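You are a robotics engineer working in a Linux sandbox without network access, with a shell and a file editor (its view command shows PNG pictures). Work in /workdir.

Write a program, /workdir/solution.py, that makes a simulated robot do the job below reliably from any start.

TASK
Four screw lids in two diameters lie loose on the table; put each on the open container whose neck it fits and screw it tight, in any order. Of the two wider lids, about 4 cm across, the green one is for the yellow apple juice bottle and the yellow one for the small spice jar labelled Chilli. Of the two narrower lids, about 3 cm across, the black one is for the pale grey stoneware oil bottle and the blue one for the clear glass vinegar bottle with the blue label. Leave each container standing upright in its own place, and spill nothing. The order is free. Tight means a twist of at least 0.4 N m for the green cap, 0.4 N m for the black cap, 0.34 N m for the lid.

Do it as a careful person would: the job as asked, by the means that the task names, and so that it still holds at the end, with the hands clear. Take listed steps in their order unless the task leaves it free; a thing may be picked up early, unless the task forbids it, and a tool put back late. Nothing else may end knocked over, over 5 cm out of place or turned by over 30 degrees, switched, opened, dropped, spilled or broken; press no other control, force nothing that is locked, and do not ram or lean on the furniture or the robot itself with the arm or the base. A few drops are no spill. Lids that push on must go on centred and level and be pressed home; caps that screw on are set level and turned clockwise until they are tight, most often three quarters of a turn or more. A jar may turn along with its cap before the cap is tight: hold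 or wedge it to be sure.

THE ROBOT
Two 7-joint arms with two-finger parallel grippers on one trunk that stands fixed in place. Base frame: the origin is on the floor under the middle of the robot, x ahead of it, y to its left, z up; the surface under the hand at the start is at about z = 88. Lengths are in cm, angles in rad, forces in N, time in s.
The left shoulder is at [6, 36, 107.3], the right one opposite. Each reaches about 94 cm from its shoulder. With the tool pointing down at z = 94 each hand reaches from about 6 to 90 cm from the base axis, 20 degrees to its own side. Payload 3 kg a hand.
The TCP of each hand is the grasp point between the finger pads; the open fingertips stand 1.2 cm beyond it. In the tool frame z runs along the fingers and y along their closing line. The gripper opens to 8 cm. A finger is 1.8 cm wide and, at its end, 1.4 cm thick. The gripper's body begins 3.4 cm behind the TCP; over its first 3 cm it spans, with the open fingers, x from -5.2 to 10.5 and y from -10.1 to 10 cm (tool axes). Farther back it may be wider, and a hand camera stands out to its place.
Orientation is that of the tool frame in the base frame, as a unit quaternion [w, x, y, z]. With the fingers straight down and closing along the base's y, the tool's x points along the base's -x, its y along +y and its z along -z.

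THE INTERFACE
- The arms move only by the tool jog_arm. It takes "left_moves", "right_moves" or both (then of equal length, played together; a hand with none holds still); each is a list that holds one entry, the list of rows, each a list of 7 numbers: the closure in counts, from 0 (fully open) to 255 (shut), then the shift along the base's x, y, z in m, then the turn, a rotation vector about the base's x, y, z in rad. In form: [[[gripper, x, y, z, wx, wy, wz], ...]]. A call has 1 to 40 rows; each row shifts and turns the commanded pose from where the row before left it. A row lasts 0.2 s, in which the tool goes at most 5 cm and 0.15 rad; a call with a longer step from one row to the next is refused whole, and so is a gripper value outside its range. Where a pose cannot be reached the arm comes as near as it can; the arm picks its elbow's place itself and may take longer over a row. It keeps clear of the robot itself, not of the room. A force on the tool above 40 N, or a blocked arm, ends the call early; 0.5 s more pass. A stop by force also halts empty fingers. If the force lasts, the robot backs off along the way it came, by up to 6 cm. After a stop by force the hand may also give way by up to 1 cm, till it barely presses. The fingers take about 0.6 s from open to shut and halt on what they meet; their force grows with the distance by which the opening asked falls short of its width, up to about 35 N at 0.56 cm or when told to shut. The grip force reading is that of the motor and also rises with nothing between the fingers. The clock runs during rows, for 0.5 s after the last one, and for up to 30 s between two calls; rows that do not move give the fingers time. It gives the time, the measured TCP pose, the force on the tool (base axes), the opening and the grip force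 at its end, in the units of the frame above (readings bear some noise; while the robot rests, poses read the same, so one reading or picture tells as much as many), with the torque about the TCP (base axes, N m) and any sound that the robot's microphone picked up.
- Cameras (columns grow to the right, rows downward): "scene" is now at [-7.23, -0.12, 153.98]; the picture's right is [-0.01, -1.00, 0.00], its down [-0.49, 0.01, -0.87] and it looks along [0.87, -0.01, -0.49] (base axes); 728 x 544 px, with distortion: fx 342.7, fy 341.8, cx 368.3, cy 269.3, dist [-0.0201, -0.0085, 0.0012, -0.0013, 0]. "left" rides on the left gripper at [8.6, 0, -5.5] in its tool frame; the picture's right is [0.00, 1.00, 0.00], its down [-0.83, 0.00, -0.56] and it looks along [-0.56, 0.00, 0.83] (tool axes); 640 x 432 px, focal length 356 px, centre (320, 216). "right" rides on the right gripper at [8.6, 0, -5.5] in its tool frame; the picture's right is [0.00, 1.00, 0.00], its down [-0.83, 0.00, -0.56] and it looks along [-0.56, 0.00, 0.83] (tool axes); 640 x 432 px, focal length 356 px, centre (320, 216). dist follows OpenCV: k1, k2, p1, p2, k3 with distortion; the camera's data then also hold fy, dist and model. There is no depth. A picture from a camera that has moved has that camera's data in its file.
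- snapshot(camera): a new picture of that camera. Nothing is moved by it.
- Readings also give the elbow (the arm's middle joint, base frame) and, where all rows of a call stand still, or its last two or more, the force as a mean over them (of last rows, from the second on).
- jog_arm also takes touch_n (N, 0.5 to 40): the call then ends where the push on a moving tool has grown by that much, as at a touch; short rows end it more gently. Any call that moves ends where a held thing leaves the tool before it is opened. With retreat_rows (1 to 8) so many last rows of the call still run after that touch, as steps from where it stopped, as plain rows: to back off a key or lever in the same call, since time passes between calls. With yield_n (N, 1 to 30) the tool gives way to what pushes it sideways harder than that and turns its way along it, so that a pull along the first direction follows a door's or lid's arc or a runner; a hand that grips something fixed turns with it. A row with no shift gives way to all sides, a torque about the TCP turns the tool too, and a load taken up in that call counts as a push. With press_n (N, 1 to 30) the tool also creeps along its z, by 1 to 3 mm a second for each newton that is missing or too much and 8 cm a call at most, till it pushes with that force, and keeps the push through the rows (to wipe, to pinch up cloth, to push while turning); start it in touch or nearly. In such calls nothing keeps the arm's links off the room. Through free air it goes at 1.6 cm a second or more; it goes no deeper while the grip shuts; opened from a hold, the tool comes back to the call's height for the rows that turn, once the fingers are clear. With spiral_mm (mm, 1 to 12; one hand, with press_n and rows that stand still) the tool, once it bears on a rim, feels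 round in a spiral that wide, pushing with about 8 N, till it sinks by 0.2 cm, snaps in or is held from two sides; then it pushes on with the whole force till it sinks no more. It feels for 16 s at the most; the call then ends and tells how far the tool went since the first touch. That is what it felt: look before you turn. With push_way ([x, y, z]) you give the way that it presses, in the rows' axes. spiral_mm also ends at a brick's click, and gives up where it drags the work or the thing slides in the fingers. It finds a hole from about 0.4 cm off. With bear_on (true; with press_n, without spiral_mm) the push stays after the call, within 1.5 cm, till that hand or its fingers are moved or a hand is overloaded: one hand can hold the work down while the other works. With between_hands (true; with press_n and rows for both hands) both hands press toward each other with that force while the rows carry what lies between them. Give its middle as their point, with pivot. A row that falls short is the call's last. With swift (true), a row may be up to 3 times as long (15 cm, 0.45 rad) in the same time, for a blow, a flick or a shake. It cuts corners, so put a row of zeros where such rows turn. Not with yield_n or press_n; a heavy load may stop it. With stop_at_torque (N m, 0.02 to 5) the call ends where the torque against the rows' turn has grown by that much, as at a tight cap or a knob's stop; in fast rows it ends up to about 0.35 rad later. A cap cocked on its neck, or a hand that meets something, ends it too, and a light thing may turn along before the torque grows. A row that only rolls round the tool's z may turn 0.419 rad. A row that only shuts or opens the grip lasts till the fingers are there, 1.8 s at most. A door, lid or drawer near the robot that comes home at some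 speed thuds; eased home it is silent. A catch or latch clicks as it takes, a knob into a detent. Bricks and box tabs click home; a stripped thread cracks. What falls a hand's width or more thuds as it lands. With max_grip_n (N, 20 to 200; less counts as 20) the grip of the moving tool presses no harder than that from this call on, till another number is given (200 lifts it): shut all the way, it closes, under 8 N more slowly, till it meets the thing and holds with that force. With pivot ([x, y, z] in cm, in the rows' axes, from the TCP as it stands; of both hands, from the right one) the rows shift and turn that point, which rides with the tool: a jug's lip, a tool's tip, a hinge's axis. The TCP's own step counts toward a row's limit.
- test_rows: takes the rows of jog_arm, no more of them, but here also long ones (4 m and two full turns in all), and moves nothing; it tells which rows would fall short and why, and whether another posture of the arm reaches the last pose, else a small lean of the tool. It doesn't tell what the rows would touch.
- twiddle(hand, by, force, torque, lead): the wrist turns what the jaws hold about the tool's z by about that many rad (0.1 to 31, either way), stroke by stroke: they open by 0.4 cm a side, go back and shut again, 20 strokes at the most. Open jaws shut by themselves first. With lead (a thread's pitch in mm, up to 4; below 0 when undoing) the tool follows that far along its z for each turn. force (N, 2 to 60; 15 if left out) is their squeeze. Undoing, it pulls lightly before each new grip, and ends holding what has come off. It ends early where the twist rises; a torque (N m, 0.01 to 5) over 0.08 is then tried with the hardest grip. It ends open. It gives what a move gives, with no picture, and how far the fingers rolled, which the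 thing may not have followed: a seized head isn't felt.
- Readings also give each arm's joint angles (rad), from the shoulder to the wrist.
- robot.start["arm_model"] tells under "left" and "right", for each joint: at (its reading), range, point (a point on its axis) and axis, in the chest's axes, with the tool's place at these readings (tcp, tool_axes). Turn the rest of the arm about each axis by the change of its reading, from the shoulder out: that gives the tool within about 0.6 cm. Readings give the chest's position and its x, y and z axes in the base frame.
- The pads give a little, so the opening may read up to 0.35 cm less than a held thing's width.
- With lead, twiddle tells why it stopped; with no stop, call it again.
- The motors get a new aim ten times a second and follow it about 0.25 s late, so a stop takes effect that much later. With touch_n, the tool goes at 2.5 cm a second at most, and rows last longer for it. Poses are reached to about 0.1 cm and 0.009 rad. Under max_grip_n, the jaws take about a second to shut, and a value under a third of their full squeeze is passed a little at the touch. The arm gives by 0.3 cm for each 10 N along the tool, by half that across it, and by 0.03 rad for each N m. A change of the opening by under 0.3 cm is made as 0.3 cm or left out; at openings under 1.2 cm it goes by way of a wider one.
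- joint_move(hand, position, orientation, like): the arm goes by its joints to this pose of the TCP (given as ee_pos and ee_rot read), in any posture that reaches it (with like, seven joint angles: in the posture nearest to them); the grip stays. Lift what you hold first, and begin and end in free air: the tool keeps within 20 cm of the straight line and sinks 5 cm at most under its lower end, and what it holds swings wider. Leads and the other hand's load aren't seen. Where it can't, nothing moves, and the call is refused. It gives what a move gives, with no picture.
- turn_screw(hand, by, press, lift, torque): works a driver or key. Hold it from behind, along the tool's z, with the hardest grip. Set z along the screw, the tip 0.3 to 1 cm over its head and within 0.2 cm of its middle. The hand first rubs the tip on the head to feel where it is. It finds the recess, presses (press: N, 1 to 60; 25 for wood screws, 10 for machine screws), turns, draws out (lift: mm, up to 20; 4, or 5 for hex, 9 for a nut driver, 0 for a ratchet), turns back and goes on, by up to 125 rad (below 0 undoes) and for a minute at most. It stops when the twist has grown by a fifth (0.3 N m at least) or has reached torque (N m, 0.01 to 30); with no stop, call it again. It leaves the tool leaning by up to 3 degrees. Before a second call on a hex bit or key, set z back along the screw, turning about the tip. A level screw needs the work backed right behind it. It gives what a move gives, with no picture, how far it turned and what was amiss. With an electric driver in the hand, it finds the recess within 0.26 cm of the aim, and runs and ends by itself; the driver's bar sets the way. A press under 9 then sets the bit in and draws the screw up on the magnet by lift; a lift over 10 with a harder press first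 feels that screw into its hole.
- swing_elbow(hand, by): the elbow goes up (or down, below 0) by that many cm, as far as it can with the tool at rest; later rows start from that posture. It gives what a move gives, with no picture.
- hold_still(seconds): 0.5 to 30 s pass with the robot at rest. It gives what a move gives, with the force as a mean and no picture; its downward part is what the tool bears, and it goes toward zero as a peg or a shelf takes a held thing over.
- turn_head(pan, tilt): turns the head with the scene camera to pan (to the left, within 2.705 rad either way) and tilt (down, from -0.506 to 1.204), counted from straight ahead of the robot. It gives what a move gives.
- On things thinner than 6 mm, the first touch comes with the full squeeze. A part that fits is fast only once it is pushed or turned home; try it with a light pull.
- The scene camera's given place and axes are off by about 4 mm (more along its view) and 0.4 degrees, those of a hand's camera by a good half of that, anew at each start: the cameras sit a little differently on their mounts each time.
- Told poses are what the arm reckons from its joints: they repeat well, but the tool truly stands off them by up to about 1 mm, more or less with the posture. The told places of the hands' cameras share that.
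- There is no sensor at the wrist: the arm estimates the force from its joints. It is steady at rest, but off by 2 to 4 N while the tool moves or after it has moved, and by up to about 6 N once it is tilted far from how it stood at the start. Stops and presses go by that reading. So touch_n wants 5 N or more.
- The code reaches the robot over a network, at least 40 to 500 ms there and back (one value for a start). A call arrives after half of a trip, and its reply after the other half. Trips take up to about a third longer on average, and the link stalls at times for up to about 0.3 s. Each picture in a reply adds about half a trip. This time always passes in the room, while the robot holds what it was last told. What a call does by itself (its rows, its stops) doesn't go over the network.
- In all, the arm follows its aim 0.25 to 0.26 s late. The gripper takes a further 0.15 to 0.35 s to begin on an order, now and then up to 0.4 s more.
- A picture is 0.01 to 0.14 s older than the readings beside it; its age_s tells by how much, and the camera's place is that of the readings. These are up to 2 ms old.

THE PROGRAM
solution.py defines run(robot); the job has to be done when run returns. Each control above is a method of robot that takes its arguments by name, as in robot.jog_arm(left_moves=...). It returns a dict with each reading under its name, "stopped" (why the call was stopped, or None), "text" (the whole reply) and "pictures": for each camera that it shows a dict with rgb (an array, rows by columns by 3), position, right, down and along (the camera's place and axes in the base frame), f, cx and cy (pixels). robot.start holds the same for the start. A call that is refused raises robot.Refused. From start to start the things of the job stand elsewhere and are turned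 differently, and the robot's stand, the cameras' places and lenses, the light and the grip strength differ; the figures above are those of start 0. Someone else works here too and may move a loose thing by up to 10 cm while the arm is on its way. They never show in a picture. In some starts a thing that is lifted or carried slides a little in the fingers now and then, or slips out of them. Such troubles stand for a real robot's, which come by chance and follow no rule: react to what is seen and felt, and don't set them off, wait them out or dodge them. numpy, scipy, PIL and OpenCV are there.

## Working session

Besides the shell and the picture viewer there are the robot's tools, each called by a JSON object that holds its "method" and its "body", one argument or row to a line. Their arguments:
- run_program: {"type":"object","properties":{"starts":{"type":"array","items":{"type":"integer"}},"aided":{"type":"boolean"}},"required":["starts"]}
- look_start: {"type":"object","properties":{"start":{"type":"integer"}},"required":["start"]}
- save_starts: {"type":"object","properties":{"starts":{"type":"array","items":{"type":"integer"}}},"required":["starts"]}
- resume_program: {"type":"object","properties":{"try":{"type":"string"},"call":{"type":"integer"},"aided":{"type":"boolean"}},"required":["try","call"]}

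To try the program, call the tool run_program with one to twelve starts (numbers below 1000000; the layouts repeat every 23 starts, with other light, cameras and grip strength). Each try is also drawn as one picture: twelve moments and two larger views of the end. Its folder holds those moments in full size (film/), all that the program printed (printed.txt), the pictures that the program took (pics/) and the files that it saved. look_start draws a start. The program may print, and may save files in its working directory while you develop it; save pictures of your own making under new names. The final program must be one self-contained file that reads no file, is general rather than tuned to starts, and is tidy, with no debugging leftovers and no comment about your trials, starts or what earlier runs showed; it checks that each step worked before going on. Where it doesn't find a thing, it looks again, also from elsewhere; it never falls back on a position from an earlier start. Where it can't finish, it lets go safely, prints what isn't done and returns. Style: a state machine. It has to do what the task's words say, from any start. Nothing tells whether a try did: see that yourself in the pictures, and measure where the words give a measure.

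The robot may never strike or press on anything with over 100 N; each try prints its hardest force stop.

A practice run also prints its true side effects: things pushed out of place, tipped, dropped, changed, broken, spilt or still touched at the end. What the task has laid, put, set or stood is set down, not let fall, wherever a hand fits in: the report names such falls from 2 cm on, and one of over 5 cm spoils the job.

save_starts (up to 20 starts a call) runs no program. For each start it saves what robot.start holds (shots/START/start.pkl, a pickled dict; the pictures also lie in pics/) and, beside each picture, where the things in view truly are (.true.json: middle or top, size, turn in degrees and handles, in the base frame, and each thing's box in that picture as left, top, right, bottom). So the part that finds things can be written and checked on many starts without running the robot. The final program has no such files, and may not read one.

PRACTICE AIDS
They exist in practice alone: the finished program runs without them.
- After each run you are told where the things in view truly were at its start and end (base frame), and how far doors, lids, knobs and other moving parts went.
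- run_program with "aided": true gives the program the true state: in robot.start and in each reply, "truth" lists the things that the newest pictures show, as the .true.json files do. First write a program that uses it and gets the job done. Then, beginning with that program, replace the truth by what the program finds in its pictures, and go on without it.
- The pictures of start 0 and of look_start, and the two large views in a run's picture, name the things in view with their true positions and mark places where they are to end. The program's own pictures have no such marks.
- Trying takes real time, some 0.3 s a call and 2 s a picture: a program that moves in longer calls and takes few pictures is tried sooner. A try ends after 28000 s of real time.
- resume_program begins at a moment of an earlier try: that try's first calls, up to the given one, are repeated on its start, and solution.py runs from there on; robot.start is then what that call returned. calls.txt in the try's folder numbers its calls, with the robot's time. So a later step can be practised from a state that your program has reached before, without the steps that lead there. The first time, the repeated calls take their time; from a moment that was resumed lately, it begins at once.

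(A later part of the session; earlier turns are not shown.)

```bash
cd /workdir/dev; cat parts/10_head.py parts/20_things.py parts/30_kin.py
```

```text
"""Screw four loose lids onto their containers with a two-armed robot.

One hand holds a container from the side while the other sets the lid on it
and turns it tight. A container that the two hands cannot share where it
stands is moved to a free spot first and put back afterwards. The job is a
state machine (class Job); any setback leads through RELEASE to a new survey.

Lengths are in cm, angles in rad, and poses are 4 x 4 matrices in the base frame.
"""
from copy import deepcopy
from dataclasses import dataclass, replace
from enum import Enum, auto
from functools import cache
from itertools import islice, product

import cv2
import numpy as np
from scipy import ndimage
from scipy.spatial.transform import Rotation

TABLE = 88.0
HANDS = ("left", "right")
OTHER = {"left": "right", "right": "left"}


class Setback(Exception):
    """A step did not work out as planned."""


# ---------------------------------------------------------------- the things

@dataclass
class Drum:
    """What the cameras see of a thing: an upright cylinder between two heights over the table.

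    `colour` is that of its top, and `bands` are the heights at which the colour of its side changes.
    """
    radius: float
    low: float
    high: float
    colour: str
    side_colours: tuple = ()
    bands: tuple = ()

    def lifted(self, height):
        return replace(self, low=self.low + height, high=self.high + height)


@dataclass(eq=False)
class Thing:
    """A round thing on the table; its profile lists (height, radius) upwards."""
    name: str
    profile: tuple
    drum: Drum
    xy: np.ndarray = None
    home: np.ndarray = None
    handled: bool = False       # whether the robot may have moved it since it was last seen

    @property
    def look(self):
        return self.drum

    def seen_at(self, xy):
        self.xy, self.handled = xy, False

    @property
    def height(self):
        return self.profile[-1][0]

    @property
    def radius(self):
        return self.profile[0][1]

    def radius_at(self, height):
        return np.interp(height, *np.transpose(self.profile))

    @property
    def top(self):
        """Height and diameter of the part that is gripped from above."""
        return self.profile[-1][0], 2 * self.profile[-1][1]

    def cylinders(self):
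        """Rows of (x, y, radius, top z) that enclose the thing."""
        levels = np.arange(self.profile[1][0], self.height, 1.5)
        rows = [(self.radius_at(h), min(h + 1.5, self.height)) for h in levels]
        rows += [(self.radius, self.profile[1][0]), (self.top[1] / 2, self.top[0])]
        return [(*self.xy, radius, TABLE + height) for radius, height in rows]


@dataclass(eq=False)
class Lid(Thing):
    @property
    def top(self):
        return self.height, 2 * self.radius


@dataclass(eq=False)
class Container(Thing):
    lid: Lid = None
    collar: Drum = None
    hold_height: float = 8.3
    capped: bool = False
    turned: float = 0.0
    tight: bool = False
    failures: int = 0

    @property
    def top(self):
        if self.capped:
            return self.height + 0.4, 2 * self.lid.radius
        return super().top

    @property
    def away(self):
        return self.xy is not None and np.linalg.norm(self.xy - self.home) > 2.0

    def seen_at(self, xy):
        """Its own place is where it first stood, or where someone else has put it since."""
        if self.xy is None or not (self.handled or self.away) and np.linalg.norm(xy - self.xy) > 2.0:
            self.home = xy
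        super().seen_at(xy)

    @property
    def crown(self):
        """The drum of its lid on the neck."""
        return self.lid.drum.lifted(self.height + 0.4 - self.lid.height)

    @property
    def look(self):
        """The drum by which it is known; a wide lid hides the top of the body."""
        return self.crown if self.capped and self.lid.radius > 0.8 * self.radius else self.drum


def make_containers():
    def lid(colour, radius, height, *side_colours):
        return Lid(f"{colour} lid", ((0, radius), (height, radius - 0.1)),
                   Drum(radius, 0.05, height, colour, side_colours))

    return [
        Container("oil bottle", ((0, 3.6), (11, 3.6), (13, 2.9), (16, 1.3), (21.3, 1.3)),
                  Drum(3.6, 0.3, 11.0, "pale", ("grey",)),
                  lid=lid("black", 1.6, 1.6, "dark"), collar=Drum(1.6, 19.7, 20.0, "black")),
        Container("apple juice bottle", ((0, 3.4), (13.5, 3.4), (17.5, 1.7), (19.8, 1.7)),
                  Drum(3.4, 0.7, 13.3, "juice", ("pale", "green"), (3.6, 4.35, 10.8, 11.6)),
                  lid=lid("green", 2.0, 1.6), collar=Drum(2.0, 18.3, 18.6, "green")),
        Container("vinegar bottle", ((0, 3.3), (13, 3.3), (19, 1.3), (23.3, 1.3)),
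                  Drum(3.3, 2.0, 12.5, "grey", ("pale", "blue"), (12.35,)),
                  lid=lid("blue", 1.6, 1.8), collar=Drum(1.58, 21.6, 21.9, "blue")),
        Container("spice jar", ((0, 2.15), (7.3, 2.15), (8.2, 1.68), (10, 1.68)),
                  Drum(2.12, 0.4, 7.2, "red", ("pale",), (5.75,)),
                  lid=lid("yellow", 1.95, 1.8), hold_height=5.7),
    ]


# ---------------------------------------------------------------- arm geometry

def pose(position, axes):
    matrix = np.eye(4)
    matrix[:3, :3], matrix[:3, 3] = axes, position
    return matrix


def rot(axis, angle):
    return Rotation.from_rotvec(np.multiply.outer(angle, np.eye(3)["xyz".index(axis)])).as_matrix()


def overhead(xy, z, yaw, lean=0.0):
    """Fingers down, the camera's side towards `yaw` and dipped by `lean`."""
    return pose([*xy, z], rot("z", yaw) @ rot("y", lean) @ np.diag([1.0, -1.0, -1.0]))


def sideways(xy, z, heading):
    """Fingers level and pointing along `heading`, the camera on top."""
    return overhead(xy, z, heading, -np.pi / 2)


def shifted(tool, shift):
    return pose(tool[:3, 3] + shift, tool[:3, :3])


def raised(tool, z):
    return pose([*tool[:2, 3], z], tool[:3, :3])


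def difference(start, goal):
    """The shift and the rotation vector that lead from one pose to another."""
    turn = goal[..., :3, :3] @ np.swapaxes(start[..., :3, :3], -1, -2)
    return goal[..., :3, 3] - start[..., :3, 3], Rotation.from_matrix(turn).as_rotvec()


def interpolate(poses, step=3.0, turn_step=0.28):
    dense = [poses[0]]
    for start, goal in zip(poses, poses[1:]):
        shift, turn = difference(start, goal)
        count = int(max(np.linalg.norm(shift) / step, np.linalg.norm(turn) / turn_step)) + 1
        for part in np.arange(1, count + 1) / count:
            axes = Rotation.from_rotvec(part * turn).as_matrix() @ start[:3, :3]
            dense.append(pose(start[:3, 3] + part * shift, axes))
    return np.array(dense)


# The right arm in modified Denavit-Hartenberg form; the left one is its mirror image.
SHOULDER = np.array([6.0, -36.0, 107.3])
LINKS = ((0, 0, 0), (0, 0, -1), (0, 31.6, 1), (8.25, 0, 1), (-8.25, 38.4, -1), (0, 0, 1), (8.8, 0, 1))
FLANGE_TO_TOOL = pose([0, 0, 20.7], rot("z", 0.75 * np.pi))
JOINT_SIGN = np.array([1, 1, 1, -1, 1, -1, 1.0])
JOINT_ZERO = np.array([0, 0, 0, 0, 0, np.pi, np.pi / 4])
JOINT_LOW = np.array([-2.862, -1.727, -2.862, 0.105, -2.862, -0.575, -3.647])
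JOINT_HIGH = np.array([2.862, 1.727, 2.862, 3.036, 2.862, 3.124, 2.076])
MIRROR = np.diag([1.0, -1.0, 1.0, 1.0])


def shoulder(hand):
    return SHOULDER[:2] * (1, -1 if hand == "left" else 1)


def joint_margin(joints):
    return np.minimum(joints - JOINT_LOW, JOINT_HIGH - joints).min(-1)


def link_frames(hand, joints):
    """The frames of the seven links and of the tool, for each row of joint angles."""
    angles = np.atleast_2d(joints) * JOINT_SIGN + JOINT_ZERO
    frames = np.empty((len(angles), 8, 4, 4))
    frame = pose(SHOULDER, np.eye(3))
    for i, (offset, length, twist) in enumerate(LINKS):
        cos, sin, straight = np.cos(angles[:, i]), np.sin(angles[:, i]), 1 - abs(twist)
        link = np.zeros((len(angles), 4, 4))
        link[:, :3, 0] = np.c_[cos, sin * straight, sin * twist]
        link[:, :3, 1] = np.c_[-sin, cos * straight, cos * twist]
        link[:, 1:3, 2] = -twist, straight
        link[:, :, 3] = offset, -length * twist, length * straight, 1
        frames[:, i] = frame = frame @ link
    frames[:, 7] = frame @ FLANGE_TO_TOOL
    if hand == "left":
        frames = MIRROR @ frames
        frames[:, 7] = frames[:, 7] @ MIRROR
    return frames


def follow(hand, joints, goal):
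    """Where the joints go when the tool is jogged to a nearby pose, and whether it gets there."""
    sign = JOINT_SIGN * (-1 if hand == "left" else 1)
    for _ in range(4):
        frames = link_frames(hand, joints)
        shift, turn = difference(frames[:, 7], goal)
        error = np.hstack([shift / 50, turn])
        axes = frames[:, :7, :3, 2] * sign[:, None]
        levers = frames[:, 7:, :3, 3] - frames[:, :7, :3, 3]
        jacobian = np.concatenate([np.cross(axes, levers) / 50, axes], 2)
        normal = jacobian.transpose(0, 2, 1) @ jacobian + 1e-4 * np.eye(6)
        change = (jacobian @ np.linalg.solve(normal, error[..., None]))[..., 0]
        joints = joints + np.clip(change, -0.3, 0.3)
    return joints, np.linalg.norm(error, axis=1) < 2e-3


def postures(hand, goal, samples=96):
    """Joint angles that reach a pose, solved in closed form for a range of wrist rolls."""
    flange = (MIRROR @ goal @ MIRROR if hand == "left" else goal) @ np.linalg.inv(FLANGE_TO_TOOL)
    up, back = rot("x", np.pi / 2), rot("x", -np.pi / 2)
    q7 = np.tile(np.linspace(-2.86, 2.86, samples), 4)
    wrist_flip, shoulder_flip = np.repeat([0, 1, 0, 1], samples), np.repeat([1, 1, -1, -1], samples)
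    wrist = flange[:3, :3] @ (up @ rot("z", q7)).transpose(0, 2, 1)
    reach = np.einsum("nji,nj->ni", wrist, SHOULDER - flange[:3, 3] + 8.8 * wrist[:, :, 0])
    upper, fore = np.hypot(8.25, 31.6), np.hypot(8.25, 38.4)
    cos4 = (upper ** 2 + fore ** 2 - (reach ** 2).sum(1)) / (2 * upper * fore)
    q4 = np.arccos(np.clip(cos4, -1, 1)) - np.arctan2(38.4, -8.25) + np.arctan2(-31.6, -8.25)
    span = rot("z", -q4) @ [-8.25, -31.6, 0] - [-8.25, 38.4, 0]
    sin5 = reach[:, 2] / span[:, 0]
    q5 = np.arcsin(np.clip(sin5, -1, 1))
    q5 = np.where(wrist_flip, np.sign(q5) * np.pi - q5, q5)
    q6 = np.arctan2(span[:, 1], span[:, 0] * np.cos(q5)) - np.arctan2(reach[:, 1], reach[:, 0])
    q6 = (q6 + 1) % (2 * np.pi) - 1
    arm = wrist @ (up @ rot("z", q4) @ back @ rot("z", q5) @ up @ rot("z", q6)).transpose(0, 2, 1)
    q1 = np.arctan2(shoulder_flip * arm[:, 1, 2], shoulder_flip * arm[:, 0, 2])
    q2 = shoulder_flip * np.arccos(np.clip(arm[:, 2, 2], -1, 1))
    q3 = np.arctan2(shoulder_flip * arm[:, 2, 1], -shoulder_flip * arm[:, 2, 0])
    joints = (np.c_[q1, q2, q3, q4, q5, q6, q7] - JOINT_ZERO) * JOINT_SIGN
    return joints[(abs(cos4) < 1) & (abs(sin5) < 1) & (joint_margin(joints) > 0.15)]


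# The robot's shape as balls: (link, x, y, z, radius) on the arm, (x, y, z, radius) on the tool.
ARM_BALLS = np.array([
    (1, 0, -7, 3, 6.3), (1, 0, -14, 0, 6), (2, 0, 0, -9, 6), (2, 4, 3, -3, 6), (2, 8.25, 6, 0, 6),
    (3, 0, 0, 5.5, 6), (3, -4, 5, 2.5, 6), (3, -8.25, 9.5, 0, 5.8), (4, 0, 0, -24, 5.8),
    (4, 0, 2, -20, 5.5), (4, 0, 6, -16, 4.4), (4, 0, 8, -11, 4), (4, 0, 8.5, -6, 4.2),
    (4, 0, 8, 0, 5.3), (4, 0, 4, 0, 5.3), (5, 0, 0, 0.8, 5.2), (5, 4.5, 0, 0.5, 5)])
HAND_BALLS = np.array([
    *product([0], [0], [-14, -17.5, -21, -24.5], [4.6]),
    *product([0], [-7.5, -4.8, 4.8, 7.5], [-13], [2.4]),
    *product([0], np.linspace(-8, 8, 7), [-6.7, -9.5], [2.3]),
    *product([-1, 1], np.linspace(-9.1, 9.1, 11), [-4.4], [1.05]),
    *product([-4.55], [-1, 1], [-5.1, -6.2, -7.3], [0.7]),
    (8.9, 0, -6.5, 2), (6.5, 0, -7.7, 0.8), (4.5, 0, -8.5, 0.8)])
FINGER_BALLS = np.array([(0, 0.7, 0.3, 1), (0, 1.5, -1.3, 1.05), (0, 2, -2.7, 1.05)])


def hand_balls(tools, opening):
    """Rows of (x, y, z, radius) for each tool pose; the fingers' six come last."""
    finger = FINGER_BALLS + (0, opening / 2, 0, 0)
    balls = np.vstack([HAND_BALLS, finger, finger * (1, -1, 1, 1)])
    centres = balls[:, :3] @ np.swapaxes(tools[..., :3, :3], -1, -2) + tools[..., None, :3, 3]
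    return np.concatenate([centres, np.broadcast_to(balls[:, 3:], centres[..., :1].shape)], -1)


def arm_balls(frames):
    """Rows of (x, y, z, radius) for each set of link frames."""
    frames = frames[:, ARM_BALLS[:, 0].astype(int)]
    centres = np.einsum("nsij,sj->nsi", frames[..., :3, :3], ARM_BALLS[:, 1:4]) + frames[..., :3, 3]
    return np.concatenate([centres, np.broadcast_to(ARM_BALLS[:, 4:], centres[..., :1].shape)], -1)


def body_balls(hand, joints, opening):
    frames = link_frames(hand, joints)
    return np.concatenate([arm_balls(frames), hand_balls(frames[:, 7], opening)], 1)


def ball_gap(balls, others):
    """The least gap between each set of balls and a fixed set of others."""
    a, b = balls[..., :3], others[:, :3]
    squared = (a ** 2).sum(-1)[..., None] + (b ** 2).sum(-1) - 2 * a @ b.T
    return (np.sqrt(np.maximum(squared, 0)) - others[:, 3] - balls[..., 3:]).min((-1, -2))
```

```bash
cd /workdir/dev; cat parts/40_plan.py
```

```text
# ---------------------------------------------------------------- planning

HIGH = TABLE + 32           # an overhead hand passes over everything at this height
MARGINS = (1.4, 0.9)        # the gap that a plan keeps, and what it may settle for
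CLUTTER_HEIGHT = 8.0
CARRY_LIFT = 0.9
STAND_OFF = 7.2             # the holding hand comes down this far short of its container
THREAD_DEPTH = 1.25         # a tight lid sits this much lower than one that lies on the rim
STROKE = 1.1                # a lid is turned this far between two grips
SCREW_LEANS = (0.0, 0.26)
PICK_LEANS = (0.0, 0.26, -0.26, 0.52, -0.52, -0.78)
YAW_STEP = np.pi / 12
GRID_X, GRID_Y = np.arange(20, 101, 1.0), np.arange(-80, 81, 1.0)
GRID = np.stack(np.meshgrid(GRID_X, GRID_Y, indexing="ij"), -1)
PARKED = np.array([0.0, -0.82, -0.09, 2.18, 0.06, 1.63, -0.7])
LOOKOUTS = np.array([[0.02, -0.46, 0.24, 1.93, 0.11, 1.66, 0.15],
                     [0.0, -0.3, -0.27, 1.85, 0.07, 1.6, -1.66]])


def bearing(start, goal):
    return np.arctan2(goal[1] - start[1], goal[0] - start[0])


def direction(heading):
    return np.array([np.cos(heading), np.sin(heading)])


def fan(count):
    """0, 1, -1, 2, -2 ... steps of yaw."""
    return YAW_STEP * np.array(sorted(range(-count, count + 1), key=abs))


def fingertip_drop(lean):
    return 1.25 * np.cos(lean) + 0.9 * abs(np.sin(lean))


def grip_height(thing, lean):
    """The tool's z for taking a thing from above."""
    depth = thing.height - 0.3 if isinstance(thing, Lid) else 1.3
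    return TABLE + thing.top[0] - depth + fingertip_drop(lean)


def rim_height(container, lean):
    """The tool's z when the lid in its fingers lies on the container's rim."""
    return grip_height(container.lid, lean) + container.height


def pick_opening(thing):
    return thing.top[1] + 2.0


class Layout:
    """Where the job's things stand and what else covers the table."""

    def __init__(self):
        self.containers = make_containers()
        self.lids = [container.lid for container in self.containers]
        self.clutter_gap = np.full(GRID.shape[:2], 99.0)
        self.front = GRID_X[-1]
        self.shunned = []       # routes on which something went wrong

    @property
    def things(self):
        """All that is known to stand on the table."""
        return [thing for thing in self.containers + self.lids if thing.xy is not None]

    def clutter_distance(self, points):
        cells = np.rint(points[..., :2] - GRID[0, 0]).astype(int)
        cells = np.clip(cells, 0, np.array(GRID.shape[:2]) - 1)
        return self.clutter_gap[cells[..., 0], cells[..., 1]]

    def gap(self, balls, ignore):
        """The least gap between each set of balls and the things or the clutter."""
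        rows = np.array([(0, 0, 0, 0)] + [row for thing in self.things if thing is not ignore
                                          for row in thing.cylinders()])
        x, y, z = (balls[..., i, None] for i in range(3))
        aside = np.maximum(np.hypot(x - rows[:, 0], y - rows[:, 1]) - rows[:, 2], 0)
        gaps = np.hypot(aside, np.maximum(z - rows[:, 3], 0)).min(-1)
        above = np.maximum(balls[..., 2] - TABLE - CLUTTER_HEIGHT, 0)
        gaps = np.minimum(gaps, np.hypot(self.clutter_distance(balls), above))
        return (gaps - balls[..., 3]).min(-1)

    def room(self, thing, points):
        """How much bare table would be left around a thing that stood at each point."""
        gaps = np.minimum(self.clutter_distance(points), points[..., 0] - self.front + 1)
        for other in self.things:
            if other is not thing:
                for place in (other.xy, other.xy if other.home is None else other.home):
                    gaps = np.minimum(gaps, np.linalg.norm(points - place, axis=-1) - other.radius)
        return gaps - thing.radius

    def free_spots(self, thing, room):
        """Places with that much room for a thing: the nearest first, the farther ones thinned out."""
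        spots = GRID[::3, ::3].reshape(-1, 2)
        spots = spots[self.room(thing, spots) > room]
        spots = spots[np.argsort(np.linalg.norm(spots - thing.xy, axis=1))]
        return [*spots[:40], *spots[40:160:3]]

    def shuns(self, hand, poses):
        return any(route.hand == hand and np.allclose(route.poses[1][:3], poses[1][:3], atol=(0.1, 0.1, 0.1, 1))
                   for route in self.shunned)


@dataclass
class Route:
    """A hand's way from its parked posture: by the joints to `entry`, then along `poses`."""
    hand: str
    target: Thing
    entry: np.ndarray
    poses: list
    end: np.ndarray
    opening: float
    lean: float

    @property
    def from_the_side(self):
        return abs(self.poses[0][2, 2]) < 0.5

    @property
    def width(self):
        """The width of what the hand grips on this route."""
        return 2 * self.target.radius if self.from_the_side else self.target.top[1]


@dataclass
class Teamwork:
    """The routes on which one hand holds a container and the other screws its lid on."""
    hold: Route
    screw: Route
    fetch: Route = None

    @property
    def complete(self):
        return self.fetch is not None or self.hold.target.capped


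class Planner:
    """Finds routes that keep a margin to the things, the clutter and the other arm."""

    def __init__(self, layout, margin):
        self.layout, self.margin = layout, margin

    def route(self, hand, poses, opening, target, lean=0.0, other_arm=None):
        """The route along these poses in the best posture, or None."""
        if self.layout.shuns(hand, poses):
            return None
        if other_arm is None:
            other_arm = self.parked(OTHER[hand])
        dense = interpolate(poses)
        balls = hand_balls(dense[::-1], opening)
        for part in (balls[:1], balls):
            if min(self.layout.gap(part, target).min(), ball_gap(part, other_arm).min()) < self.margin:
                return None
        entries = postures(hand, poses[0])
        entries = entries[::len(entries) // 40 + 1]
        joints, ease = entries, np.full(len(entries), 0.6)
        for tool in dense:
            if not len(joints):
                return None
            joints, reached = follow(hand, joints, tool)
            spare = self.arm_gap(hand, joints, other_arm) - self.margin - 1
            ease = np.minimum(ease, np.minimum(joint_margin(joints) - 0.15, spare / 6))
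            keep = reached & (ease > 0)
            entries, joints, ease = entries[keep], joints[keep], ease[keep]
        travel = np.linalg.norm(entries - PARKED, axis=1)
        for i in np.argsort(0.15 * travel - ease)[:3]:
            if self.passable(hand, entries[i], other_arm):
                return Route(hand, target, entries[i], poses, joints[i], opening, lean)
        return None

    def arm_gap(self, hand, joints, other_arm):
        balls = arm_balls(link_frames(hand, joints))
        trunk = np.hypot(np.maximum(balls[..., 0] + 10, 0), balls[..., 1]) - 12
        table = np.hypot(np.maximum(self.layout.front - 2 - balls[..., 0], 0),
                         np.maximum(balls[..., 2] - TABLE, 0))
        gaps = (np.minimum(trunk, table) - balls[..., 3]).min(-1)
        return np.minimum.reduce([gaps, self.layout.gap(balls, None), ball_gap(balls, other_arm)])

    def waypoints(self, hand, start, goal, other_arm):
        """Postures by way of which an arm can swing from one to another through free air."""
        detours = np.random.default_rng(0).normal(0, 0.45, (40, 7))
        detours = detours[np.argsort(np.linalg.norm(detours, axis=1))]
        for middle in (start + goal) / 2 + np.vstack([np.zeros(7), detours]):
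            joints = np.linspace([start, goal], middle, 8)[1:].reshape(-1, 7)
            balls = hand_balls(link_frames(hand, joints)[:, 7], 8.0)
            if joint_margin(middle) < 0.15 or balls[..., 2].min() < HIGH - 7:
                continue
            gap = min(ball_gap(balls, other_arm).min() - 4, self.arm_gap(hand, joints, other_arm).min())
            if gap > self.margin + 1:
                yield middle

    def passable(self, hand, joints, other_arm):
        return next(self.waypoints(hand, PARKED, joints, other_arm), None) is not None

    @staticmethod
    def hands_by_distance(xy):
        return sorted(HANDS, key=lambda hand: np.linalg.norm(xy - shoulder(hand)))

    def picks(self, thing, hand, lean):
        """Poses for taking a thing from above, as far as the hand fits there."""
        yaws = bearing(thing.xy, shoulder(hand)) + fan(11)
        tools = np.array([overhead(thing.xy, grip_height(thing, lean), yaw, lean) for yaw in yaws])
        return tools[self.layout.gap(hand_balls(tools, pick_opening(thing)), thing) > self.margin]

    def fetch(self, thing, hand, lean):
        for tool in self.picks(thing, hand, lean):
            route = self.route(hand, [raised(tool, HIGH), tool], pick_opening(thing), thing, lean)
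            if route:
                return route
        return None

    def ways(self, thing, spot):
        """Ways over the bare table from where a thing stands: straight, or round one corner."""
        start = thing.xy
        corners = GRID[::3, ::3].reshape(-1, 2)
        length = np.linalg.norm(corners - start, axis=1) + np.linalg.norm(corners - spot, axis=1)
        corners = corners[np.argsort(length)[:200]]
        parts = np.linspace(0, 1, 25)[:, None, None]
        least = min(self.margin, *(self.layout.room(thing, np.array([start, spot])) - 0.1))
        straight = self.layout.room(thing, start + parts * (spot - start)).min()
        bent = np.minimum(self.layout.room(thing, start + parts * (corners - start)),
                          self.layout.room(thing, spot + parts * (corners - spot))).min(0)
        ways = [[start, corner, spot] for corner in corners[bent > least][:40:8]]
        return [[start, spot]] * int(straight > least) + ways

    def carry(self, thing, spot):
        """A route that takes a thing from above and moves it to a spot, just off the table."""
        ways = self.ways(thing, spot)
        for lean, hand, way in product(PICK_LEANS, self.hands_by_distance((thing.xy + spot) / 2), ways):
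            for tool in self.picks(thing, hand, lean):
                low = [shifted(tool, [*(xy - thing.xy), 0]) for xy in way]
                poses = [raised(tool, HIGH), *low, raised(low[-1], HIGH)]
                route = self.route(hand, poses, pick_opening(thing), thing, lean)
                if route and self.passable(hand, route.end, self.parked(OTHER[hand])):
                    return route
        return None

    @staticmethod
    def parked(hand):
        return body_balls(hand, PARKED, 8.0)[0]

    def holds(self, container, hand):
        """Routes on which a hand comes down beside a container and takes it from the side."""
        for offset in np.roll(fan(5)[1:], -2):
            heading = bearing(shoulder(hand), container.xy) + offset
            tool = sideways(container.xy - 0.4 * direction(heading), TABLE + container.hold_height, heading)
            beside = shifted(tool, -STAND_OFF * tool[:3, 2])
            route = self.route(hand, [raised(beside, HIGH + 2), beside, tool], 8.0, container)
            if route:
                yield route

    def screw(self, container, hold, lean):
        """A route for the other hand: down onto the neck and through one clockwise stroke."""
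        hand = OTHER[hold.hand]
        holder = body_balls(hold.hand, hold.end, 2 * container.radius)[0]
        z = rim_height(container, lean) - THREAD_DEPTH
        heading = bearing((0, 0), hold.poses[-1][:2, 2])
        for yaw in heading + fan(12):
            first, last = (overhead(container.xy, z, yaw + side * STROKE / 2, lean) for side in (1, -1))
            route = self.route(hand, [raised(first, HIGH), first, last], pick_opening(container.lid),
                               container, lean, holder)
            if route:
                return route
        return None

    def teamwork(self, container):
        """Routes for closing a container where it stands; not complete if its lid is out of reach."""
        fetch = cache(lambda hand, lean: None if container.capped else self.fetch(container.lid, hand, lean))
        found = None
        for holder in self.hands_by_distance(container.xy):
            for hold, lean in product(self.holds(container, holder), SCREW_LEANS):
                if found and not fetch(OTHER[holder], lean):
                    continue
                screw = self.screw(container, hold, lean)
                if screw:
                    found = Teamwork(hold, screw, fetch(OTHER[holder], lean))
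                    if found.complete:
                        return found
        return found

    def put_down(self, taken):
        """A route to a free spot for the lid that was taken on another route, or None."""
        lid, route = taken.target, None
        lid.xy = taken.poses[1][:2, 3]
        for lid.xy in self.layout.free_spots(lid, 3.5):
            route = self.fetch(lid, taken.hand, taken.lean)
            if route:
                break
        lid.xy = None
        return route

    def carry_to_suit(self, thing, spots, suits):
        """A route that carries a thing to the first of these spots that suits, or None."""
        here = thing.xy
        if not any(len(self.picks(thing, "left", lean)) for lean in PICK_LEANS):
            return None
        for spot in spots:
            if np.linalg.norm(spot - here) < 2 or not self.ways(thing, spot):
                continue
            thing.xy = spot
            suitable = suits()
            thing.xy = here
            route = self.carry(thing, spot) if suitable else None
            if route:
                return route
        return None

    def make_way(self, container, teamwork):
        """A route that moves a container, or else its lid, to where the hands can work on it, or None."""
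        if teamwork:
            return self.carry_to_suit(container.lid, self.layout.free_spots(container.lid, 3.5),
                                      lambda: self.fetch(container.lid, teamwork.screw.hand, teamwork.screw.lean))
        spots = [spot for spot in self.layout.free_spots(container, 2.5)
                 if max(np.linalg.norm(spot - shoulder(hand)) for hand in HANDS) < 80]
        return self.carry_to_suit(container, spots, lambda: self.teamwork(container))

    def clear_around(self, container, teamwork):
        """A route that moves the nearest container away from what cannot be reached, or None."""
        hemmed_in = container.lid if teamwork else container
        others = [other for other in self.layout.containers if other.xy is not None and other is not hemmed_in]
        for blocker in sorted(others, key=lambda other: np.linalg.norm(other.xy - hemmed_in.xy))[:2]:
            least = np.linalg.norm(blocker.xy - hemmed_in.xy) + 4
            spots = [spot for spot in self.layout.free_spots(blocker, 2.5)
                     if np.linalg.norm(spot - hemmed_in.xy) > least]
            route = self.carry_to_suit(blocker, spots[:20], lambda: True) if least < 24 else None
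            if route:
                return route
        return None


def first_plan(layout, plan):
    """What a planner gives with the widest margin that allows it, or None."""
    return next(filter(None, (plan(Planner(layout, margin)) for margin in MARGINS)), None)


def next_step(layout, containers):
    """One of these containers with the teamwork that closes it or a route that makes way for that."""
    options = []
    for margin, container in product(MARGINS, containers):
        planner = Planner(layout, margin)
        teamwork = planner.teamwork(container)
        if teamwork and teamwork.complete:
            return container, teamwork
        options.append((planner, container, teamwork))
    options.sort(key=lambda option: option[2] is None)
    for remedy, (planner, container, teamwork) in product((Planner.make_way, Planner.clear_around), options):
        route = remedy(planner, container, teamwork)
        if route:
            return container, route
    return None, None
```

```bash
cd /workdir/dev; cat parts/60_arms.py parts/70_job.py
```

```text
# ---------------------------------------------------------------- moving

SHUT = 255
ROWS_PER_CALL = 39
SLOW_STEP = 0.9             # per row, wherever the hand might meet something
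TURN_STEP = 0.14


class Arms:
    """The robot's two arms and its cameras."""

    def __init__(self, robot):
        self.robot = robot
        self.reading = robot.start
        self.closure = dict.fromkeys(HANDS, 0)
        self.mount_errors = {hand: mount_error(View(robot.start["pictures"][hand], self.balls(hand)),
                                               self.tool(hand), self.width(hand)) for hand in HANDS}

    def call(self, control, **arguments):
        try:
            self.reading = getattr(self.robot, control)(**arguments)
        except self.robot.Refused as refusal:
            raise Setback(f"{control} was refused: {refusal}") from refusal
        return self.reading["stopped"]

    def read(self, hand, name):
        return np.array(self.reading[f"{hand}_{name}"])

    def tool(self, hand):
        w, x, y, z = self.read(hand, "ee_rot")
        return pose(self.read(hand, "ee_pos"), Rotation.from_quat([x, y, z, w]).as_matrix())

    def joints(self, hand):
        return self.read(hand, "joint angles")

    def width(self, hand):
        return float(self.read(hand, "grip_width"))

    def balls(self, hand):
        """The shape of an arm, with the lid or neck that its shut fingers may hold."""
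        balls = body_balls(hand, self.joints(hand), self.width(hand))[0]
        return np.vstack([balls, (*self.tool(hand)[:3, 3], 2.3)]) if self.closure[hand] == SHUT else balls

    def twist(self, hand, xy):
        """The torque on a hand about the upright axis through a point, in N m."""
        lever = (self.tool(hand)[:3, 3] - (*xy, TABLE)) / 100
        return (self.read(hand, "wrist_torque") + np.cross(lever, self.read(hand, "ft_force")))[2]

    def jog(self, hand, shift=(0, 0, 0), turn=(0, 0, 0), rows=1, rest=1, **options):
        """Shift and turn the tool in equal rows, then rest; returns why it stopped early, if it did."""
        closure = self.closure[hand]
        row = [closure, *(np.divide(shift, 100 * rows).tolist()), *(np.divide(turn, rows).tolist())]
        moves = [row] * rows + [[closure, 0, 0, 0, 0, 0, 0]] * rest
        return self.call("jog_arm", **{f"{hand}_moves": [moves]}, **options)

    def move(self, hand, goal, step=SLOW_STEP, tolerance=0.15):
        """Take the tool straight to a pose."""
        for _ in range(4):
            shift, turn = difference(self.tool(hand), goal)
            distance, angle = np.linalg.norm(shift), np.linalg.norm(turn)
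            if distance < tolerance and angle < tolerance / 8:
                return
            rows = int(max(distance / step, angle / TURN_STEP)) + 1
            part = min(1, ROWS_PER_CALL / rows)
            stopped = self.jog(hand, part * shift, part * turn, min(rows, ROWS_PER_CALL))
            if stopped:
                raise Setback(f"the {hand} hand was stopped: {stopped}")
        if np.linalg.norm(difference(self.tool(hand), goal)[0]) > tolerance + 0.3:
            raise Setback(f"the {hand} hand fell short")

    def grip(self, hand, opening):
        """Set the fingers to an opening; returns the width that they come to."""
        self.closure[hand] = int(round(SHUT * (1 - min(opening, 8.0) / 8)))
        self.jog(hand, rest=2)
        return self.width(hand)

    def swing(self, hand, joints):
        """Go by the joints to a posture; returns whether the robot found a way there."""
        if abs(self.joints(hand) - joints).max() < 0.12:
            return True
        tool = link_frames(hand, joints)[0, 7]
        x, y, z, w = Rotation.from_matrix(tool[:3, :3]).as_quat().tolist()
        try:
            self.reading = self.robot.joint_move(hand=hand, position=tool[:3, 3].tolist(),
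                                                 orientation=[w, x, y, z], like=joints.tolist())
        except self.robot.Refused:
            return False
        if self.reading["stopped"]:
            raise Setback(f"the {hand} arm was stopped: {self.reading['stopped']}")
        return abs(self.joints(hand) - joints).max() < 0.35

    def view(self, camera):
        picture = self.robot.snapshot(camera=camera)["pictures"][camera]
        view = View(picture, np.vstack([self.balls(hand) for hand in HANDS]))
        if camera in HANDS:
            view.position += self.tool(camera)[:3, :3] @ self.mount_errors[camera]
        return view


# ---------------------------------------------------------------- the job

FOUND = 0.45                # the least match that counts as seeing a thing in a survey
SURE = 0.55                 # a poorer match calls for views from elsewhere
IN_PLACE = 1.5              # a thing farther than this from a place is not at it
LOOK_HEIGHT = 6.5           # a hand takes its last look from this far above its grip
SUNK = 0.55                 # a lid that has found the neck lies at least this far below the rim
LEAD = 0.055                # a lid sinks this far per rad
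TIGHT = 0.52                # N m, well above what the task asks for
SNUG = 0.3                  # N m; a lid that takes less has not come to its seat
LEAST_TURN = 3.0            # a lid that stops sooner sits cocked
MOST_TURN = 8.0             # a lid that does not stop by then has missed the thread
MOST_FAILURES = 5           # for each container
MOST_SETBACKS = 25
MOST_CARRIES = 24


class State(Enum):
    SURVEY = auto()
    CHOOSE = auto()
    CARRY = auto()
    PUT_DOWN = auto()
    FETCH = auto()
    HOLD = auto()
    SEAT = auto()
    RESUME = auto()
    SCREW = auto()
    TIGHTEN = auto()
    UNSCREW = auto()
    RELEASE = auto()
    DONE = auto()


class Job:
    """The state machine: each state is a method of the same name that returns the next state."""

    def __init__(self, robot):
        self.arms = Arms(robot)
        self.layout = Layout()
        self.container = None                   # the one that is being worked on
        self.step = None                        # the Route or Teamwork that is being carried out
        self.routes = dict.fromkeys(HANDS)      # the route that each hand is on
        self.held = dict.fromkeys(HANDS)        # the route on which each hand took what it holds
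        self.seated = None                      # the pose for gripping the lid on the neck
        self.carries = 0

    def run(self):
        state, setbacks = State.SURVEY, 0
        self.arms.call("turn_head", pan=0, tilt=0.8)
        while state is not State.DONE:
            try:
                state = getattr(self, state.name.lower())()
            except Setback as setback:
                print(f"{state.name}: {setback}")
                setbacks += 1
                if self.container:
                    self.container.failures += 1
                self.layout.shunned += [route for route in self.routes.values() if route]
                state = State.RELEASE if setbacks < MOST_SETBACKS else State.DONE
        self.report()

    def report(self):
        for container in self.layout.containers:
            if not container.tight:
                print(f"Not done: the {container.lid.name} is not tight on the {container.name}.")
            if container.away:
                print(f"Not done: the {container.name} is not back in its place.")

    # -- looking

    def find_things(self, views):
        """Place every thing that is not in a hand or on a neck; returns the poorest match."""
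        layout = self.layout
        layout.front = table_front(views)
        places = GRID[(GRID_X > layout.front) & (GRID_X < 85)][:, abs(GRID_Y) < 65].reshape(-1, 2)
        in_hand = [route.target for route in self.held.values() if route]
        loose = [each.lid for each in layout.containers if not each.capped and each.lid not in in_hand]
        poorest = 1.0
        for thing in layout.containers + loose:
            xy, score = search(views, thing.look, places, thing.xy)
            poorest = min(poorest, score)
            if score > FOUND:
                thing.seen_at(sharpen(views, thing.look, xy, 0.3))
                for view in views:
                    view.hide(thing)
            elif thing in loose:
                thing.xy = None
        layout.clutter_gap = clutter_gap(views, layout)
        return poorest

    def locate(self, hand, thing, drum):
        """A close look at a thing that should stand where the plan has it."""
        xy, score = spot(self.arms.view(hand), drum, thing.xy)
        if score < 0.2 or np.linalg.norm(xy - thing.xy) > IN_PLACE:
            raise Setback(f"the {thing.name} is no longer where it was")
        thing.xy = xy
        return xy

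    def aim(self, route):
        """The pose that sets the lid, as it lies in the fingers, level on the rim of its container."""
        container, tool, view = route.target, self.arms.tool(route.hand), self.arms.view(route.hand)
        level = rot("z", np.arctan2(tool[1, 0], tool[0, 0]))
        drop = grip_height(container.lid, route.lean) - TABLE
        upright = pose(tool[:3, 3] - (0, 0, drop), level)
        lid = find_held_lid(view, container.lid, upright)
        slide, tilt = (np.linalg.norm(part) for part in difference(upright, lid))
        if slide > 0.7 or tilt > 0.15:
            raise Setback(f"the {container.lid.name} has slid in the fingers")
        rim = pose([*find_neck(view, container), TABLE + container.height], level)
        return rim @ np.linalg.inv(lid) @ tool, rim[:3, 3] + (0, 0, drop)

    # -- getting in and out

    def swing(self, hand, goal):
        """Take an arm through free air to a posture; the robot may refuse one way and take another."""
        planner, other_arm = Planner(self.layout, 0.0), self.arms.balls(OTHER[hand])
        for attempt in range(8):
            start = self.arms.joints(hand)
            waypoints = planner.waypoints(hand, start, goal, other_arm)
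            middle = next(islice(waypoints, attempt, None), (start + goal) / 2)
            if self.arms.swing(hand, middle) and self.arms.swing(hand, goal):
                return
        raise Setback(f"the {hand} arm finds no way to its next posture")

    def enter(self, route):
        self.routes[route.hand] = None
        self.swing(route.hand, route.entry)
        self.routes[route.hand] = route

    def leave(self, hand):
        """Back away from whatever the hand is at, rise and park."""
        arms, route, tool = self.arms, self.routes[hand], self.arms.tool(hand)
        if route:
            top = route.poses[0]
            if route.from_the_side:
                back = tool[:3, 2] * ((top[:3, 3] - tool[:3, 3]) @ tool[:3, 2])
                arms.move(hand, shifted(tool, back), tolerance=0.4)
                arms.move(hand, raised(top, tool[2, 3]), tolerance=0.4)
                tool = top
            arms.move(hand, raised(tool, top[2, 3]), step=1.5, tolerance=2.0)
            self.routes[hand] = None
        self.swing(hand, PARKED)

    # -- gripping

    def take(self, route, drum):
        """Come down on a thing and grip it from above; returns the pose of the grip."""
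        hand, tool = route.hand, route.poses[1]
        self.arms.grip(hand, route.opening)
        self.enter(route)
        self.arms.move(hand, shifted(tool, (0, 0, LOOK_HEIGHT)), tolerance=0.4)
        tool = pose([*self.locate(hand, route.target, drum), tool[2, 3]], tool[:3, :3])
        self.arms.move(hand, shifted(tool, (0, 0, 2.5)))
        self.arms.move(hand, tool, step=0.6)
        self.shut(route)
        return tool

    def shut(self, route):
        self.held[route.hand] = route
        self.arms.grip(route.hand, 0)
        self.check_grip(route.hand)

    def gripping(self, hand):
        route = self.held[hand]
        return route is not None and abs(self.arms.width(hand) + 0.12 - route.width) < 0.45

    def check_grip(self, hand):
        if not self.gripping(hand):
            raise Setback(f"the {hand} hand does not have the {self.held[hand].target.name} in its grip")

    def let_go(self, hand):
        self.arms.grip(hand, self.held[hand].opening)
        self.held[hand] = None

    # -- turning

    def twist(self):
        """The torque between the two hands about the lid's axis."""
        screwing, holding = (self.arms.twist(route.hand, self.seated[:2, 3])
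                             for route in (self.step.screw, self.step.hold))
        return (screwing - holding) / 2

    def regrip(self, ahead=0.0):
        """Take the lid anew, so far into a stroke; returns the twist that is read with no load."""
        route = self.step.screw
        self.let_go(route.hand)
        slack = self.twist()
        position = self.seated[:3, 3] - (0, 0, np.clip(LEAD * self.container.turned, 0, 0.25))
        self.arms.move(route.hand, pose(position, rot("z", -ahead) @ self.seated[:3, :3]))
        slack = (slack + self.twist()) / 2
        self.shut(route)
        return slack

    def turn(self, angle, lead=LEAD, **options):
        """Turn the lid clockwise; returns why that stopped early, if it did."""
        hand = self.step.screw.hand
        before = self.arms.tool(hand)
        stopped = self.arms.jog(hand, (0, 0, -lead * angle), (0, 0, -angle), int(abs(angle) / 0.07) + 1,
                                pivot=[*(self.seated - before)[:2, 3].tolist(), 0], **options)
        self.container.turned -= difference(before, self.arms.tool(hand))[1][2]
        for each in HANDS:
            self.check_grip(each)
        return stopped

    # -- the states

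    def survey(self):
        """Find all things, if need be with more views from other postures."""
        for hand in HANDS:
            self.leave(hand)
        views = [self.arms.view(camera) for camera in ("scene", *HANDS)]
        for lookout in LOOKOUTS:
            if self.find_things(deepcopy(views)) > SURE:
                return State.CHOOSE
            for hand in HANDS:
                self.swing(hand, lookout)
                views += [self.arms.view(hand), self.arms.view("scene")]
                self.swing(hand, PARKED)
        self.find_things(deepcopy(views))
        for container in self.layout.containers:
            if container.xy is not None and container.lid.xy is None and not self.lid_in_hand(container.lid):
                container.capped |= match(views, container.crown, around(container.xy, 0.6, 0.2), 0.4).max() > 0.36
        return State.CHOOSE

    def lid_in_hand(self, lid):
        return any(route and route.target is lid for route in self.held.values())

    def choose(self):
        """Free the hands first, then close what can be closed, and last put back what was moved."""
        layout = self.layout
        for hand, route in self.held.items():
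            if route:
                self.step = first_plan(layout, lambda planner: planner.put_down(route))
                return State.PUT_DOWN if self.step else State.DONE
        hopeful = [each for each in layout.containers if each.xy is not None and each.failures < MOST_FAILURES]
        unfinished = [each for each in hopeful if not each.tight and (each.capped or each.lid.xy is not None)]
        self.container, self.step = next_step(layout, unfinished)
        if isinstance(self.step, Teamwork):
            return State.HOLD if self.container.capped else State.FETCH
        if self.step and self.carries < MOST_CARRIES:
            return State.CARRY
        for self.container in (each for each in layout.containers if each.away):
            self.step = first_plan(layout, lambda planner: planner.carry(self.container, self.container.home))
            if self.step and self.carries < MOST_CARRIES + 12:
                return State.CARRY
        return State.DONE

    def carry(self):
        """Move a thing to another spot, just off the table."""
        route = self.step
        hand, thing = route.hand, route.target
        self.carries += 1
        capped = isinstance(thing, Container) and thing.capped
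        lifted = shifted(self.take(route, thing.crown if capped else thing.drum), (0, 0, CARRY_LIFT))
        thing.handled = True
        self.arms.move(hand, lifted, step=0.4)
        for waypoint in route.poses[2:-1]:
            self.check_grip(hand)
            self.arms.move(hand, raised(waypoint, lifted[2, 3]), step=0.7, tolerance=0.3)
        self.check_grip(hand)
        return State.RELEASE

    def put_down(self):
        """Lay a lid that is still in a hand on a free spot."""
        route = self.step
        self.enter(route)
        self.arms.move(route.hand, shifted(route.poses[1], (0, 0, 2.5)), tolerance=0.4)
        self.arms.move(route.hand, shifted(route.poses[1], (0, 0, 0.15)), step=0.3, tolerance=0.5)
        self.let_go(route.hand)
        route.target.xy = route.poses[1][:2, 3]
        return State.SURVEY

    def fetch(self):
        """Pick up the lid and wait with it."""
        route = self.step.fetch
        self.take(route, route.target.drum)
        route.target.xy = None
        self.leave(route.hand)
        self.check_grip(route.hand)
        return State.HOLD

    def hold(self):
        """Take the container from the side with the other hand."""
        route, container = self.step.hold, self.container
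        hand, planned = route.hand, container.xy
        self.arms.grip(hand, route.opening)
        self.enter(route)
        self.arms.move(hand, route.poses[1], tolerance=0.4)
        shift = (*(self.locate(hand, container, container.drum) - planned), 0)
        self.arms.move(hand, shifted(route.poses[1], shift))
        self.arms.move(hand, shifted(route.poses[2], shift), step=0.6)
        container.handled = True
        self.shut(route)
        return State.RESUME if container.capped else State.SEAT

    def seat(self):
        """Set the lid on the neck and press it lightly, feeling round for the neck if it does not sink."""
        route, container, arms = self.step.screw, self.container, self.arms
        hand = route.hand
        self.check_grip(hand)
        self.enter(route)
        arms.move(hand, pose([*container.xy, rim_height(container, route.lean) + 3.5], route.poses[1][:3, :3]))
        self.check_grip(hand)
        on_rim, grip = self.aim(route)
        arms.move(hand, shifted(on_rim, (0, 0, 1.5)))
        arms.move(hand, shifted(on_rim, (0, 0, 0.4)), step=0.4)
        for feel in ({"rest": 9, "press_n": 6}, {"rest": 2, "press_n": 8, "spiral_mm": 6}):
            arms.jog(hand, push_way=[0, 0, -1], **feel)
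            self.check_grip(hand)
            moved = difference(on_rim, arms.tool(hand))[0]
            if -moved[2] > SUNK:
                self.seated = pose(grip + moved, route.poses[1][:3, :3])
                self.held[hand], container.capped, container.turned = route, True, 0.0
                return State.SCREW
        raise Setback(f"the {container.lid.name} did not sink onto the neck")

    def resume(self):
        """Take hold of a lid that already sits on its neck."""
        self.seated = self.take(self.step.screw, self.container.crown)
        self.seated[2, 3] += 0.25
        return State.SCREW

    def screw(self):
        """Run the lid down by one stroke."""
        if self.turn(STROKE, stop_at_torque=0.35) or self.container.turned > MOST_TURN:
            return State.TIGHTEN
        self.regrip()
        return State.SCREW

    def tighten(self):
        """Turn on in small steps till the twist is reached or the fingers slip on the seated lid."""
        container = self.container
        early = container.turned < LEAST_TURN - 1
        slack, twists = self.regrip(), [0.0, 0.0]
        while len(twists) < 14 and min(twists[-2:]) < (SNUG + 0.1 if early else TIGHT):
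            self.turn(0.08, lead=0)
            twists.append(self.twist() - slack)
        reached, slipping = len(twists) < 14, min(np.mean(twists[4:9] or 0), np.mean(twists[9:] or 0)) > SNUG
        if not (reached or slipping):
            if container.turned > MOST_TURN:
                return State.UNSCREW
            self.regrip()
            return State.SCREW
        if container.turned < LEAST_TURN:
            return State.UNSCREW
        container.tight = True
        return State.RELEASE

    def unscrew(self):
        """Turn back a lid that sits cocked or has missed the thread, and lift it off."""
        route, container = self.step.screw, self.container
        container.turned = min(container.turned, 5.0)
        while container.turned > -0.5:
            self.regrip(ahead=STROKE)
            self.turn(-STROKE)
        if not self.arms.jog(route.hand, (0, 0, 2), rows=6, touch_n=12):
            self.held[route.hand], container.capped = replace(route, target=container.lid), False
        raise Setback(f"the {container.lid.name} did not run down the thread")

    def release(self):
        """Withdraw the hands, the upper one first; only a loose lid stays in the fingers."""
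        for hand in sorted(HANDS, key=lambda each: -self.arms.tool(each)[2, 3]):
            route = self.held[hand]
            if route and route is self.step:
                self.arms.move(hand, raised(self.arms.tool(hand), route.poses[1][2, 3]), step=0.3, tolerance=0.3)
                route.target.xy = self.arms.tool(hand)[:2, 3]
                self.let_go(hand)
            elif route and not (isinstance(route.target, Lid) and route.target.xy is None and self.gripping(hand)):
                self.let_go(hand)
            self.leave(hand)
        return State.SURVEY


def run(robot):
    Job(robot).run()
```

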